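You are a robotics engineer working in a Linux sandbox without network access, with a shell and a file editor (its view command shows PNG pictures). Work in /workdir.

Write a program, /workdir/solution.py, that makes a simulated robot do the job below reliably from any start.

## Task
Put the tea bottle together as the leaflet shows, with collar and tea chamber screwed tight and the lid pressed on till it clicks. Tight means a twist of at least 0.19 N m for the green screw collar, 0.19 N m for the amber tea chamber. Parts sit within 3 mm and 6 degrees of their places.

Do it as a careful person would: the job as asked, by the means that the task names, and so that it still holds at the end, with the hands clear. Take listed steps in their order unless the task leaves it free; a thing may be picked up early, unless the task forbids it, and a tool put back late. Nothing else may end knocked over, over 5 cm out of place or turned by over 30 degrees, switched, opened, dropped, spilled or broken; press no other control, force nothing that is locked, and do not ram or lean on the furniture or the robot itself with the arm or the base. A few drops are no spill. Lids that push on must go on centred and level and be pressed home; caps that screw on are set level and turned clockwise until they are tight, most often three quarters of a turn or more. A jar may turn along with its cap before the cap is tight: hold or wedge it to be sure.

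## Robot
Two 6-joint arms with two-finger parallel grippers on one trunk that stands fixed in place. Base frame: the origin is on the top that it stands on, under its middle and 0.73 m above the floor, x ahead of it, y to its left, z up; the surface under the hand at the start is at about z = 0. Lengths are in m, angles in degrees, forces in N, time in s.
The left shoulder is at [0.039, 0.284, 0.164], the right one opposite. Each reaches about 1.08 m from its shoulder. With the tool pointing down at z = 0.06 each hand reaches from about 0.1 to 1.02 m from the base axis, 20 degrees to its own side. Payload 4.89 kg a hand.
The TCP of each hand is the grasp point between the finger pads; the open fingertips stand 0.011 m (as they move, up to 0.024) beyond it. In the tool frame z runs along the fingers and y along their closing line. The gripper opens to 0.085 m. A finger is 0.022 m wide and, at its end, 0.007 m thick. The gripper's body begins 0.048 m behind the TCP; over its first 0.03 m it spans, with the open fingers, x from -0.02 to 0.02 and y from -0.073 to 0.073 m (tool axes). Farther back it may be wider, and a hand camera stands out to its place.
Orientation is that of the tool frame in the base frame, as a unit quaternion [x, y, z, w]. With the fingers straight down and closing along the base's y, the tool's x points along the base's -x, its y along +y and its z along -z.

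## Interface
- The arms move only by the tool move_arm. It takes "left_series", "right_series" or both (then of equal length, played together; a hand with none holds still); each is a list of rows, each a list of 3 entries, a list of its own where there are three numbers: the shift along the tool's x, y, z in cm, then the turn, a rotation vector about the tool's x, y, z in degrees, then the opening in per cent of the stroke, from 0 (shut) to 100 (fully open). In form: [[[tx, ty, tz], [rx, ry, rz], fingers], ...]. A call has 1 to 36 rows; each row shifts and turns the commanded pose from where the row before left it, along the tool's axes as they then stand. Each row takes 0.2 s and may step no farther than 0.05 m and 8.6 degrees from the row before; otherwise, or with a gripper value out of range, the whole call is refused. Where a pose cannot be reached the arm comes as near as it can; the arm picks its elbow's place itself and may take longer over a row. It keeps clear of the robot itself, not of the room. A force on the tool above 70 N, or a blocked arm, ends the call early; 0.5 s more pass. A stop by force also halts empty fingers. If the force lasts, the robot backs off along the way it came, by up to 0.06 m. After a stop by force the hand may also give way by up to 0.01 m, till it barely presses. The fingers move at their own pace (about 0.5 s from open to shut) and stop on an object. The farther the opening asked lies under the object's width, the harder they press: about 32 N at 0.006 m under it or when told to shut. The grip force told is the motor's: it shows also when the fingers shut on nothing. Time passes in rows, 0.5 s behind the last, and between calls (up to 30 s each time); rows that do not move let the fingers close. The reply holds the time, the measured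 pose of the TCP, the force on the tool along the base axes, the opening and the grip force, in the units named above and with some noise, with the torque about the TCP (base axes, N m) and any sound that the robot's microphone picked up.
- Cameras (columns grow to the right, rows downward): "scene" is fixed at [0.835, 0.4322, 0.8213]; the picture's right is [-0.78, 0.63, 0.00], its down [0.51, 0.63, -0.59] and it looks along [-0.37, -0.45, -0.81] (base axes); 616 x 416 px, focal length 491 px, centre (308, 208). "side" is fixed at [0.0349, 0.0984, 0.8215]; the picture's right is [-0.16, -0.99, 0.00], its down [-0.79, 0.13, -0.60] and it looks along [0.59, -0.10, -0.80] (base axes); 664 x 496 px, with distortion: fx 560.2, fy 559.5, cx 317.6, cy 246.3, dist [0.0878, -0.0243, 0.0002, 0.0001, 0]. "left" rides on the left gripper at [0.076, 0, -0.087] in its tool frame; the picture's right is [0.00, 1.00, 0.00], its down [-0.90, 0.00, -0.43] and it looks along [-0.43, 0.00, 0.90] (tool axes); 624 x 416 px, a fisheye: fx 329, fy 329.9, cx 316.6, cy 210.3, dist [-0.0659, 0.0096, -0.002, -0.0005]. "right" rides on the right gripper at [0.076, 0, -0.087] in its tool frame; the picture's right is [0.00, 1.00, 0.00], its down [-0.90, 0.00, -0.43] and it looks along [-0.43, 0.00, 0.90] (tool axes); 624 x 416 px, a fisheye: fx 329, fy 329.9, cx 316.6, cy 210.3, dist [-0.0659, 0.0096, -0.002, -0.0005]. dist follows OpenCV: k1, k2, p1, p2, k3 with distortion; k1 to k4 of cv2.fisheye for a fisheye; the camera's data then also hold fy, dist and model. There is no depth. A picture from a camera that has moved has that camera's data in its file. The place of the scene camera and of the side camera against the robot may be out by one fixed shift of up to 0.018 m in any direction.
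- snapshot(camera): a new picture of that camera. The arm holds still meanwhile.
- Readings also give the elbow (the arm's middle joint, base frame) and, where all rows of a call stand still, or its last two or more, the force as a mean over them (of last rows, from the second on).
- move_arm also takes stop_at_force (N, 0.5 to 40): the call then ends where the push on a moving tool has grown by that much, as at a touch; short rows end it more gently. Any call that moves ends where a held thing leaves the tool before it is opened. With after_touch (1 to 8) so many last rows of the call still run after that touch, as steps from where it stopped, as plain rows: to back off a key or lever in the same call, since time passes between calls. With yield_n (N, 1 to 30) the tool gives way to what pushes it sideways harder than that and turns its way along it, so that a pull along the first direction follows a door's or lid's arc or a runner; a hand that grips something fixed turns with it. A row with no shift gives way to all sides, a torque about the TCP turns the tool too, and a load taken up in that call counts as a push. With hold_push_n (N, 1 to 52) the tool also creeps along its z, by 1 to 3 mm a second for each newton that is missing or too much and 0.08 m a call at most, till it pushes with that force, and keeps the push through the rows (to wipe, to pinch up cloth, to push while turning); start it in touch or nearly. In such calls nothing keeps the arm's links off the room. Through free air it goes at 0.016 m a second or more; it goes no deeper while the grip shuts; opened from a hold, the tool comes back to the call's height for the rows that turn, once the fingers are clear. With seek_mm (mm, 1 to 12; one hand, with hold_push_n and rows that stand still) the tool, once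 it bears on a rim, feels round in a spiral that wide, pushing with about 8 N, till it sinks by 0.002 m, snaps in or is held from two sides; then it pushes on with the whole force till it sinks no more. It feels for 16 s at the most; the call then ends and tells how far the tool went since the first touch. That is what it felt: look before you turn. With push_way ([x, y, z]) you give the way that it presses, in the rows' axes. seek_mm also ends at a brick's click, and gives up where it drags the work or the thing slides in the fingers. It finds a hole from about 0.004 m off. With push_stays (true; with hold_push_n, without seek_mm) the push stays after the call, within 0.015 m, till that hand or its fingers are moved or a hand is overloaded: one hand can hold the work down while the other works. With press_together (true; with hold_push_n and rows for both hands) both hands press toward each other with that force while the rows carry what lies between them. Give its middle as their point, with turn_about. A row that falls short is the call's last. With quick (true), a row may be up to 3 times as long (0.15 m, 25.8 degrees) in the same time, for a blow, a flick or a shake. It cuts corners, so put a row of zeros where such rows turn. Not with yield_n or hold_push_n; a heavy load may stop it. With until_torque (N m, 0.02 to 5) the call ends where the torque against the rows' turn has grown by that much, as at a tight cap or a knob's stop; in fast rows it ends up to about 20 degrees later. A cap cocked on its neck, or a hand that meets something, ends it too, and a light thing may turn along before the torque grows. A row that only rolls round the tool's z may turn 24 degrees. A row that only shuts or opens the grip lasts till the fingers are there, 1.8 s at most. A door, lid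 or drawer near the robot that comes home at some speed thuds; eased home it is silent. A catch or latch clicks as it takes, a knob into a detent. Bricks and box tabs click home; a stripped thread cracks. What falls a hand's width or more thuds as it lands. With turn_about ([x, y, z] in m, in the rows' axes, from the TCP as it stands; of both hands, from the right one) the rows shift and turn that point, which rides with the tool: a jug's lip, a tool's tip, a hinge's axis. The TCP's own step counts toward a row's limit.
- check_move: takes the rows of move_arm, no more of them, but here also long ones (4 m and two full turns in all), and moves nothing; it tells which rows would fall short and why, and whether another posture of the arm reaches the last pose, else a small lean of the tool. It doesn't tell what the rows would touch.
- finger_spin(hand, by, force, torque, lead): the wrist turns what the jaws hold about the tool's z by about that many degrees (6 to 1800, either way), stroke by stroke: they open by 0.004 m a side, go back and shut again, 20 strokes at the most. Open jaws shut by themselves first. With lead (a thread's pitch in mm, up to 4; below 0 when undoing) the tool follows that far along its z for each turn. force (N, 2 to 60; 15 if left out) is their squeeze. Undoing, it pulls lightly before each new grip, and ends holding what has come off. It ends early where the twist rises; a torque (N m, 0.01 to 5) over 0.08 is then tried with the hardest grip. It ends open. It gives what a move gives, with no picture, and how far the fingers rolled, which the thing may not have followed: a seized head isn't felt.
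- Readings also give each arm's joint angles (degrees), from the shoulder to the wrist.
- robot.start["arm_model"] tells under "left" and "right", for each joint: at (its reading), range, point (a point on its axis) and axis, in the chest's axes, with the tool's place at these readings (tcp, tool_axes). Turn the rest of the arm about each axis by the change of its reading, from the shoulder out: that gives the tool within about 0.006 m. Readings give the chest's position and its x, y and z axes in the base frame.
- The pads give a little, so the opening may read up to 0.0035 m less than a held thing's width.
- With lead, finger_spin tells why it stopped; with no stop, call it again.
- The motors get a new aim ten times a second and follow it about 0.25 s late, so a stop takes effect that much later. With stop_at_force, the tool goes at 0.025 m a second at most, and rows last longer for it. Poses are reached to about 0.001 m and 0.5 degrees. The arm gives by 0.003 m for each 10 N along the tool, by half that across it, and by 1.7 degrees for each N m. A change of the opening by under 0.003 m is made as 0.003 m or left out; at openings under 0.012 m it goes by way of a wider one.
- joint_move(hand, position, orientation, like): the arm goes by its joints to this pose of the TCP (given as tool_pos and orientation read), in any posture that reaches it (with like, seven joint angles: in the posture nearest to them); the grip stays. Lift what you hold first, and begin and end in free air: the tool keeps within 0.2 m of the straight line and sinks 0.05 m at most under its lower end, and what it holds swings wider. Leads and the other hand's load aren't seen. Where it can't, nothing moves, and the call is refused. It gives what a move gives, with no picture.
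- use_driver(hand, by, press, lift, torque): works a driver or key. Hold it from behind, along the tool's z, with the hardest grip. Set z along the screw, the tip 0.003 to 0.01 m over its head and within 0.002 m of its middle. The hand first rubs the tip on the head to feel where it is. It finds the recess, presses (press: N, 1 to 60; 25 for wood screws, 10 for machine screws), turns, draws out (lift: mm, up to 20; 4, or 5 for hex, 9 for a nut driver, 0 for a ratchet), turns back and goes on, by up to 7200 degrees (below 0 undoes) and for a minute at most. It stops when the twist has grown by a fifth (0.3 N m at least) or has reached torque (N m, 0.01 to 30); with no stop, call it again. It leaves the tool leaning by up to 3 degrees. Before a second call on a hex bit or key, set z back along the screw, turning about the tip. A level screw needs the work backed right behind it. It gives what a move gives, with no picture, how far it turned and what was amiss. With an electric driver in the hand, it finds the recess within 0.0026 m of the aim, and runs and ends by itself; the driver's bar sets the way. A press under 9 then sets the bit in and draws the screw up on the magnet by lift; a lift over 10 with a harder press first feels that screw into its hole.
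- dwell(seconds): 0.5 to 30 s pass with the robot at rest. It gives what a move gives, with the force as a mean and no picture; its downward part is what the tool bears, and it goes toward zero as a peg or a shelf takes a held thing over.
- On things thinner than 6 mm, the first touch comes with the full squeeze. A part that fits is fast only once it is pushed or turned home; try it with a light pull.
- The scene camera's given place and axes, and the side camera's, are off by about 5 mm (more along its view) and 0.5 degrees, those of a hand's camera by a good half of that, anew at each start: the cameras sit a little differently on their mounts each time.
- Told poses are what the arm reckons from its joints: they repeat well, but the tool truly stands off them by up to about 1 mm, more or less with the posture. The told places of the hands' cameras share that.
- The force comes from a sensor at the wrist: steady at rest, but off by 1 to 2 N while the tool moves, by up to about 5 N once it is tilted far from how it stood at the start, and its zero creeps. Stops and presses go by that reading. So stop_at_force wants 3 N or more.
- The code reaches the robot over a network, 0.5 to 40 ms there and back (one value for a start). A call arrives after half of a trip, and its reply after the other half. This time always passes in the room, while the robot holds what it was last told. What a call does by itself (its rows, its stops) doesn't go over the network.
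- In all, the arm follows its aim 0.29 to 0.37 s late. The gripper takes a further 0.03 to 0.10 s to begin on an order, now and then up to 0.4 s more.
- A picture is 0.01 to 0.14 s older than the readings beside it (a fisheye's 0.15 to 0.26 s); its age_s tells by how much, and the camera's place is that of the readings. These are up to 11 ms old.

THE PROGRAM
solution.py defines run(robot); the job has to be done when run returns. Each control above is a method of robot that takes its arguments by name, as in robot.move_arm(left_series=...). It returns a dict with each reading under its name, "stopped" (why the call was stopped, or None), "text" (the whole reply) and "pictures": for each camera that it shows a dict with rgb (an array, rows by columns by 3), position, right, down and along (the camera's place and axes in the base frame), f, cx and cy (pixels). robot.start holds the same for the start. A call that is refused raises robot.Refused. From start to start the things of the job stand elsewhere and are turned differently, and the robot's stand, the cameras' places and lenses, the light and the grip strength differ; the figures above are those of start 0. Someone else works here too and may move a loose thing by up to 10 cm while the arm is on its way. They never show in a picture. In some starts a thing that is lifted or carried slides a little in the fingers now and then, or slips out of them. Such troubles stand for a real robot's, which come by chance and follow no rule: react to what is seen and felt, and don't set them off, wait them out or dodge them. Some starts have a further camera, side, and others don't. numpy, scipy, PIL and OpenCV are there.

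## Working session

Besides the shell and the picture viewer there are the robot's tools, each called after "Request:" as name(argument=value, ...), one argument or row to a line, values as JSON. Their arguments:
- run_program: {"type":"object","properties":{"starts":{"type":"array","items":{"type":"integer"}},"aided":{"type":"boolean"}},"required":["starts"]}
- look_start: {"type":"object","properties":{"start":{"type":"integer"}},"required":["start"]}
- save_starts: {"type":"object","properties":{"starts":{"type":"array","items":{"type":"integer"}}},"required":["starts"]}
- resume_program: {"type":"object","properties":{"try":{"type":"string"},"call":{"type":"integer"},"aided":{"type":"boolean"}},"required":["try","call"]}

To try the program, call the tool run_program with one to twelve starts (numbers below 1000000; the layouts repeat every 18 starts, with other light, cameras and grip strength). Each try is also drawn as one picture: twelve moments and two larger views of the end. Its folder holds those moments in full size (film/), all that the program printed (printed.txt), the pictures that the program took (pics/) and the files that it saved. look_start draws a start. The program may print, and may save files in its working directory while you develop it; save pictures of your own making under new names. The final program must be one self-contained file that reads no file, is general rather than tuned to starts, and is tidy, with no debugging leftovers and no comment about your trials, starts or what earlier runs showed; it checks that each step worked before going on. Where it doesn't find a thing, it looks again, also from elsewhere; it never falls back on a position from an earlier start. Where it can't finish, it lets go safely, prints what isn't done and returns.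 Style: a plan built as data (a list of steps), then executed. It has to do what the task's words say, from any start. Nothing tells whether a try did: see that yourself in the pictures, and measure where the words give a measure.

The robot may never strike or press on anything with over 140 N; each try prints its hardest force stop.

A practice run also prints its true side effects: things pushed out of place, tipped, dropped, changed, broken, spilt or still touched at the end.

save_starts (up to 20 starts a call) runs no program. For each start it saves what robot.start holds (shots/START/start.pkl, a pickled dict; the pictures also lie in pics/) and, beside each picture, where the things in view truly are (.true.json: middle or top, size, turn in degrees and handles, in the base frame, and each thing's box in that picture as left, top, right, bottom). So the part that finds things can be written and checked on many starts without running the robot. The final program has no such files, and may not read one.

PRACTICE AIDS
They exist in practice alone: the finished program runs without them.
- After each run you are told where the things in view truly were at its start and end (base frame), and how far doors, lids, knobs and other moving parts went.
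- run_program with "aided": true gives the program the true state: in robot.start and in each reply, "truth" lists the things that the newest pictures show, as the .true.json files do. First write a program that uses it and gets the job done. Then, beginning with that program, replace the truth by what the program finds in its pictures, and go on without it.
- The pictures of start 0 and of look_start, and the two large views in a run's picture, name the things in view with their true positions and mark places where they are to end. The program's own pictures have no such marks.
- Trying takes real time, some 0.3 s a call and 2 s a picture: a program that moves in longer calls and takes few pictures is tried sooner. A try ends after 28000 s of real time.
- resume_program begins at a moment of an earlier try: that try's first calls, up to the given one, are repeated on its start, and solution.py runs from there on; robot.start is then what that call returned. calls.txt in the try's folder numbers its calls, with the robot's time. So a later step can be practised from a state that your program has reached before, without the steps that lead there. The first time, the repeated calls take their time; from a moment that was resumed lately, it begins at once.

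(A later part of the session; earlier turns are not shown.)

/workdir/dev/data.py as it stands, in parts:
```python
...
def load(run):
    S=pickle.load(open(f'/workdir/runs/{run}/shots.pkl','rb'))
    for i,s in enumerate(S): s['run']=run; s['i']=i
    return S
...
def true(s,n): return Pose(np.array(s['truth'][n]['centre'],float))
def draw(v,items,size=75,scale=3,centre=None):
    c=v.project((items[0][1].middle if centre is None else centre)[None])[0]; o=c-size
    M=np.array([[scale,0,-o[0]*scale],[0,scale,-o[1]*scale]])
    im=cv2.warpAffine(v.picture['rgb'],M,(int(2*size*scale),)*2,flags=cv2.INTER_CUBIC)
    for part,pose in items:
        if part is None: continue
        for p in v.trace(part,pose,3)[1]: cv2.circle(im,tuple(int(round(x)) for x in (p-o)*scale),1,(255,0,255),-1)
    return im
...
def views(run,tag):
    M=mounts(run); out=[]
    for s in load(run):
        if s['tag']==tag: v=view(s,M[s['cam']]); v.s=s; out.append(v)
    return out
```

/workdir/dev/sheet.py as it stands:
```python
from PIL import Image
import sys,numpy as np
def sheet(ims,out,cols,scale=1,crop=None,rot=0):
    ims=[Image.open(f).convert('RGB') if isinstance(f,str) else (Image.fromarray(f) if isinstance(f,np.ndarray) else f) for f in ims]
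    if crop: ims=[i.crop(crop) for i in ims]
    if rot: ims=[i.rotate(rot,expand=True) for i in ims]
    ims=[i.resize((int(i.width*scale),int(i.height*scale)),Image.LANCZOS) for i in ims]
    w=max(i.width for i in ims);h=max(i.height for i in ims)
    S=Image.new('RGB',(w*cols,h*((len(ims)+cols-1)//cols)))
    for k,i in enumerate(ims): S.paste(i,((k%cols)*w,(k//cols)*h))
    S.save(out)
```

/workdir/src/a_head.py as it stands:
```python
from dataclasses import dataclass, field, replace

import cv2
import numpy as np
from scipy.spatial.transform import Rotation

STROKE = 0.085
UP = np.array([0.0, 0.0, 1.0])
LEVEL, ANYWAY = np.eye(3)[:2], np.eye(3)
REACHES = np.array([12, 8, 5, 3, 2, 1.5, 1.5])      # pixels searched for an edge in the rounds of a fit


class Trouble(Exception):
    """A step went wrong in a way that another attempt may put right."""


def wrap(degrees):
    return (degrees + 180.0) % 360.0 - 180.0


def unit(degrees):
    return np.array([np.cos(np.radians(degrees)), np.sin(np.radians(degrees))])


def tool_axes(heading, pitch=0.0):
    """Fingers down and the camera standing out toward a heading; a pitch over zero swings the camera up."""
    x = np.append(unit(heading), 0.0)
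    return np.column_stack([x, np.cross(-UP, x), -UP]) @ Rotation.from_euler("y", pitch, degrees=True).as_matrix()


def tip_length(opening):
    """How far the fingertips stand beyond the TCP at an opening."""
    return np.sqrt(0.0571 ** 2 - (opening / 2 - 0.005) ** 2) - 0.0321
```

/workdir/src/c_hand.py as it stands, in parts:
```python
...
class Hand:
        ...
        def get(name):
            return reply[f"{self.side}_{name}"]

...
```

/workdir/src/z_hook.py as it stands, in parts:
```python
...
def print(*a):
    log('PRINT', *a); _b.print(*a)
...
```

View /workdir/v/a.png

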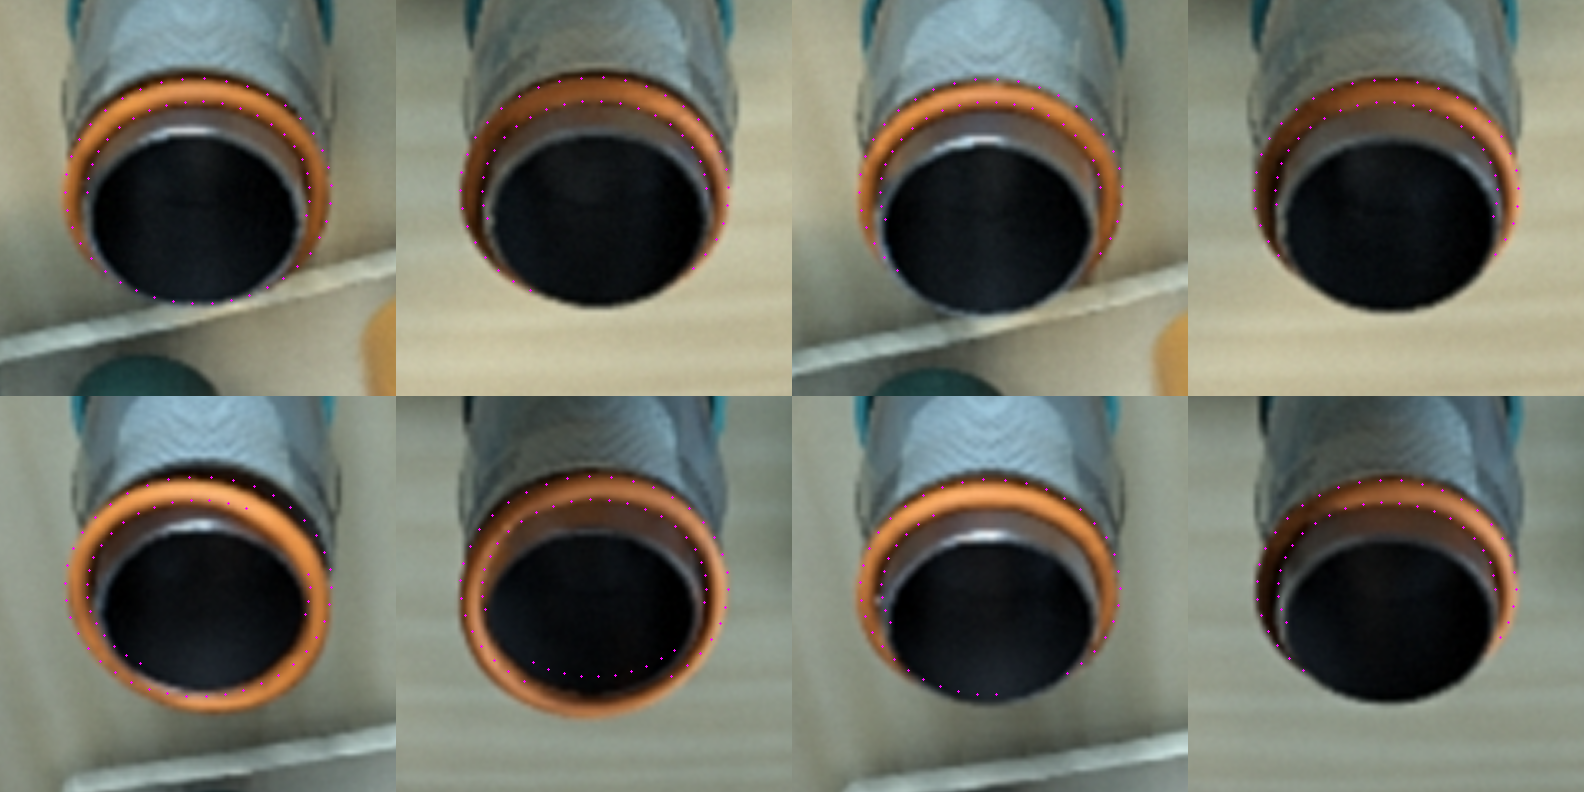

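```bash
cd /workdir && sed -n '/-- line_up disc/,/===== put chamber/p' runs/027_start1/log.txt | grep -v 'snap ' | cut -c1-130 | tail -32; grep '~ disc' runs/027_start1/log.txt | tail -9 | tr -d '\n'; grep '~ collar' runs/027_start1/log.txt | tail -8 | tr -d '\n'
cd dev; cat > t1.py <<'EOF'
from data import *
ims=[]
for tag,k in (('line_up disc',-1),('on_bottle disc',0),('on_bottle disc',1),('line_up chamber',-1)):
    v=views('027_start1',tag)[k]
    ims.append(draw(v,[(None,None)],65,3,centre=np.array([*true(v.s,'body').xy,0.15])))
sheet(ims,'../v/a.png',4)
EOF
python3 t1.py
```

```text
#329 t450 L n7 | 561.7 184.0 217.4 h165 l0.2 F[0.0,-0.6,-0.5] T-0.01 c0.0 w11.5 g41.3 
     ~ disc [0.561,0.185,0.19] tilt 0 yaw 89.0
#330 t453 L n10 | 599.0 -123.7 215.5 h145 l0.3 F[0.2,-0.1,-0.3] T0.02 c0.0 w11.5 g42.0 
     ~ disc [0.599,-0.122,0.189] tilt 0 yaw 67.0
#331 t454 L n1 | 599.5 -121.9 217.2 h145 l0.3 F[-0.1,0.1,0.2] T0.01 c0.0 w11.5 g42.0 
     ~ disc [0.599,-0.121,0.191] tilt 0 yaw 67.0
     > measure_held disc [ 599.7 -122.5  190. ] tilt 0.4 sc 0.47 ERR [ 0.7 -1.5 -1. ] ttilt 0
     > spot_bottle  0.3 [549.8 -88.3  62.5] tilt 0.0 sc 0.50 ERR [-0.2 -1.3 -0.5] ttilt 0
#334 t456 L n1 | 598.7 -122.6 217.1 h145 l0.3 F[-0.1,-0.1,0.0] T-0.01 c0.0 w11.5 g41.4 
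     > measure_held disc [ 598.8 -122.9  189.9] tilt 0.3 sc 0.47 ERR [ 0.8 -1.9 -0.1] ttilt 0
     > spot_bottle  0.7 [550.2 -87.7  62.5] tilt 0.0 sc 0.50 ERR [ 0.2 -0.7 -0.5] ttilt 0
#337 t458 L n4 | 550.0 -88.2 217.1 h145 l0.3 F[0.1,-0.5,-0.2] T0.02 c0.0 w11.5 g41.5 
     ~ disc [0.55,-0.087,0.188] tilt 0 yaw 65.0
#338 t459 L n1 | 549.5 -87.6 202.1 h145 l0.3 F[0.1,-0.2,0.4] T0.01 c0.0 w11.5 g41.8 
     ~ disc [0.549,-0.087,0.173] tilt 1 yaw 65.0
#339 t461 L n3 | 550.1 -88.3 202.3 h145 l0.3 F[-0.7,-0.2,0.1] T0.03 c0.0 w11.5 g42.3 
#340 t462 L n3 | 549.8 -87.8 202.1 h145 l0.3 F[0.3,-0.5,-0.1] T0.02 c0.0 w11.5 g42.1 
     > line_up disc [-0.1  0.3 42.1]
-- lower disc
#341 t464 L n5 saf=4.0| 550.2 -87.8 184.5 h145 l0.3 F[0.1,-0.3,0.7] T0.02 c0.0 w11.5 g42.0 r5: TOUCH
     ~ disc [0.55,-0.087,0.156] tilt 1 yaw 65.0
#342 t465 L n3 | 550.1 -87.8 184.5 h145 l0.3 F[-0.4,0.2,0.3] T0.02 c30.0 w30.5 g0.0 
     ~ disc [0.55,-0.087,0.156] tilt 3 yaw 65.0
#343 t466 L n1 | 549.9 -87.8 199.5 h145 l0.5 F[0.2,-0.1,-0.2] T0.00 c30.0 w30.5 g0.0 
-- on_bottle disc
#344 t468 L n1 | 550.0 -87.8 216.1 h145 l0.3 F[0.1,-0.1,0.0] T-0.01 c85.0 w85.1 g0.1 
#345 t470 L n9 | 548.3 -67.8 215.7 h95 l0.2 F[0.0,-0.3,0.2] T0.01 c85.0 w85.1 g0.1 
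#346 t471 L n1 | 548.2 -67.9 215.8 h95 l0.1 F[-0.1,-0.3,-0.1] T0.01 c85.0 w85.1 g0.1 
#349 t476 L n16 | 530.8 -92.5 216.1 h195 l0.3 F[0.5,-0.2,0.3] T0.00 c85.0 w85.1 g0.0 
     > spot_bottle  0.7 [550.2 -88.4  62.5] tilt 0.0 sc 0.53 ERR [ 0.2 -1.4 -0.5] ttilt 0
     > on_bottle disc [550.5 -88.4 155.8] tilt 3.7 sc 0.45 ERR [ 0.5 -1.4 -0.2] ttilt 3
===== put chamber
     ~ disc [0.599,-0.122,0.189] tilt 0 yaw 67.0     ~ disc [0.599,-0.121,0.191] tilt 0 yaw 67.0     ~ disc [0.55,-0.087,0.188] tilt 0 yaw 65.0     ~ disc [0.549,-0.087,0.173] tilt 1 yaw 65.0     ~ disc [0.55,-0.087,0.156] tilt 1 yaw 65.0     ~ disc [0.55,-0.087,0.156] tilt 3 yaw 65.0     ~ disc [0.552,-0.088,0.156] tilt 3 yaw 53.0     ~ disc [0.554,-0.088,0.156] tilt 3 yaw 47.0     ~ disc [0.556,-0.09,0.156] tilt 3 yaw 17.0     ~ collar [0.543,-0.084,0.164] tilt 0 yaw 84.0     ~ collar [0.544,-0.084,0.142] tilt 0 yaw 84.0     ~ collar [0.544,-0.084,0.139] tilt 0 yaw 134.0     ~ collar [0.546,-0.085,0.136] tilt 1 yaw -176.0     ~ collar [0.549,-0.087,0.134] tilt 0 yaw 19.0     ~ collar [0.552,-0.088,0.134] tilt 0 yaw 4.0     ~ collar [0.554,-0.089,0.134] tilt 0 yaw -1.0     ~ collar [0.556,-0.09,0.134] tilt 0 yaw -31.0
```

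View /workdir/v/a.png

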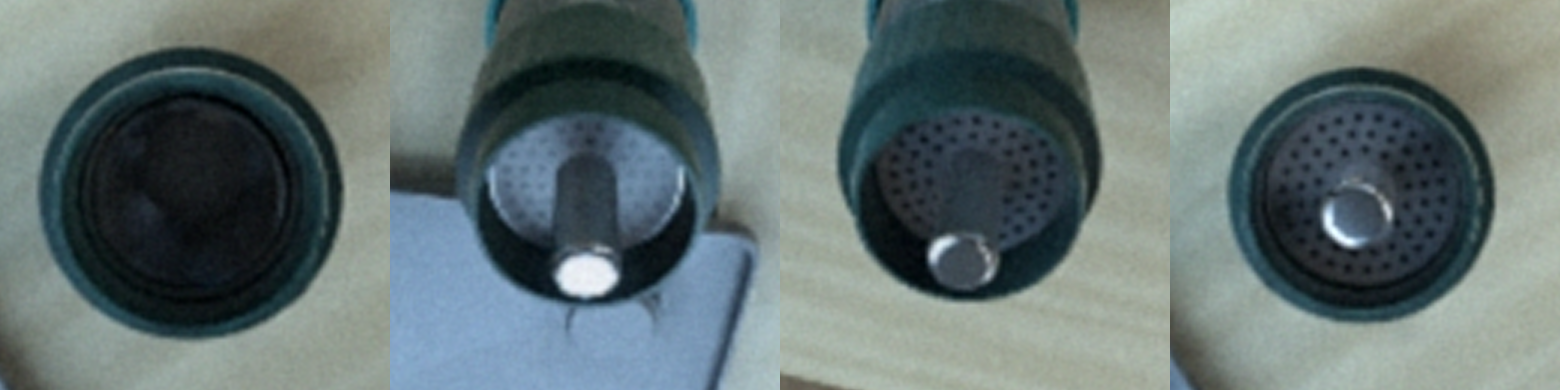

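```bash
cd /workdir/dev && cat > t1.py <<'EOF'
import json,glob,numpy as np,cv2
for k in range(18):
    T={}
    for f in glob.glob(f'/workdir/shots/{k}/**/*.true.json',recursive=True):
        d=json.load(open(f)); d=d if isinstance(d,list) else d.get('things',d)
        for t in d: T[t['name']]=t
    if k==0: print(list(T))
    parts=np.array([t['centre'][:2] for n,t in T.items() if n.split()[-1] in 'body sleeve basket ring collar disc chamber lid'.split()],np.float32)
    hull=cv2.convexHull(parts); out=[]
    for n,t in T.items():
        if n.split()[-1] in 'body sleeve basket ring collar disc chamber lid tray'.split() or 'size' not in t or 'yaw' not in t: continue
        c,s=np.cos(np.radians(t['yaw'])),np.sin(np.radians(t['yaw'])); g=np.linspace(-.5,.5,21)
        pts=[np.array(t['centre'][:2])+np.array([[c,-s],[s,c]])@[a*t['size'][0],b*t['size'][1]] for a in g for b in g]
        out.append((n.split()[-1],int(1000*min(-cv2.pointPolygonTest(hull,tuple(map(float,p)),True) for p in pts)),int(1000*t['size'][2])))
    print(k,len(parts),out,[t['size'] for n,t in T.items() if 'tray' in n] if k<2 else '')
EOF
python3 t1.py
```

```text
['tea bottle body', 'teal grip sleeve', 'steel strainer basket', 'orange seal ring', 'steel sieve disc', 'green screw collar', 'amber tea chamber', 'tea bottle lid', 'grey tea bottle tray', 'cream tea bottle tray']
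0 8 [] [[0.16, 0.2, 0.023], [0.16, 0.2, 0.014]]
1 8 [('leaflet', 111, 265)] [[0.16, 0.2, 0.014], [0.16, 0.2, 0.023]]
2 8 [('leaflet', 77, 265)] 
3 8 [('leaflet', 159, 265)] 
4 8 [('leaflet', 129, 265)] 
5 8 [] 
6 8 [] 
7 8 [('leaflet', 87, 265)] 
8 8 [('leaflet', 96, 265)] 
9 8 [('leaflet', 97, 265)] 
10 8 [] 
11 8 [('leaflet', 128, 265)] 
12 8 [('leaflet', 102, 265)] 
13 8 [] 
14 8 [('leaflet', 119, 265)] 
15 8 [('leaflet', 112, 265)] 
16 8 [('leaflet', 99, 265)] 
17 8 [('leaflet', 121, 265)] 
```

```bash
cd /workdir/dev && cat > t1.py <<'EOF'
from data import *
c=[]
for f in sorted(glob.glob('/workdir/shots/*/start.pkl')):
    st=pickle.load(open(f,'rb'))
    for cam in ('scene','side'):
        p=st['pictures'].get(cam)
        if not p: continue
        for h in ('left','right'):
            t=np.array(st[h+'_tool_pos']); R=Rotation.from_quat(st[h+'_orientation']).as_matrix()
            m=t-R[:,2]*0.1; d=m-p['position']; n=np.linalg.norm(d)
            A=np.array([p['right'],p['down'],p['along']]); q=A@d; u=q[:2]/q[2]*p['f']+[p['cx'],p['cy']]
            if 60<u[0]<p['rgb'].shape[1]-60 and 60<u[1]<p['rgb'].shape[0]-60: c.append((abs(d@R[:,1])/n,f,cam,h,p['f']/n))
c.sort(reverse=True); print(len(c),c[:4])
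ims=[]
for _,f,cam,h,sc in c[:4]:
    st=pickle.load(open(f,'rb')); p=st['pictures'][cam]; t=np.array(st[h+'_tool_pos']); R=Rotation.from_quat(st[h+'_orientation']).as_matrix()
    A=np.array([p['right'],p['down'],p['along']])
    xs=np.arange(-0.12,0.14,0.00066); zs=np.arange(-0.3,0.04,0.00066); X,Z=np.meshgrid(xs,zs)
    W=t+X[...,None]*R[:,0]+Z[...,None]*R[:,2]; q=(W-p['position'])@A.T; u=(q[...,:2]/q[...,2:]*p['f']+[p['cx'],p['cy']]).astype(np.float32)
    im=cv2.remap(p['rgb'],u,None,cv2.INTER_CUBIC); im=(255*(im/255)**0.6).astype(np.uint8)
    px=lambda x,z:(int((x+0.12)/0.00066),int((z+0.3)/0.00066))
    for (x0,x1),(z0,z1) in (((-.011,.011),(-.02,.011)),((-.02,.02),(-.078,-.02)),((-.062,.1),(-.13,-.055)),((-.05,.05),(-.26,-.13))): cv2.rectangle(im,px(x0,z0),px(x1,z1),(255,0,255),1)
    ims.append(im)
sheet(ims,'../v/a.png',4)
EOF
python3 t1.py
```

```text
31 [(np.float64(0.8804307459738944), '/workdir/shots/5/start.pkl', 'scene', 'right', np.float64(354.06845559380145)), (np.float64(0.8649734951550122), '/workdir/shots/6/start.pkl', 'side', 'left', np.float64(867.5299411285752)), (np.float64(0.7980185696831921), '/workdir/shots/17/start.pkl', 'scene', 'left', np.float64(923.2137906355148)), (np.float64(0.7778791143162224), '/workdir/shots/12/start.pkl', 'side', 'right', np.float64(1165.0494946522113))]
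```

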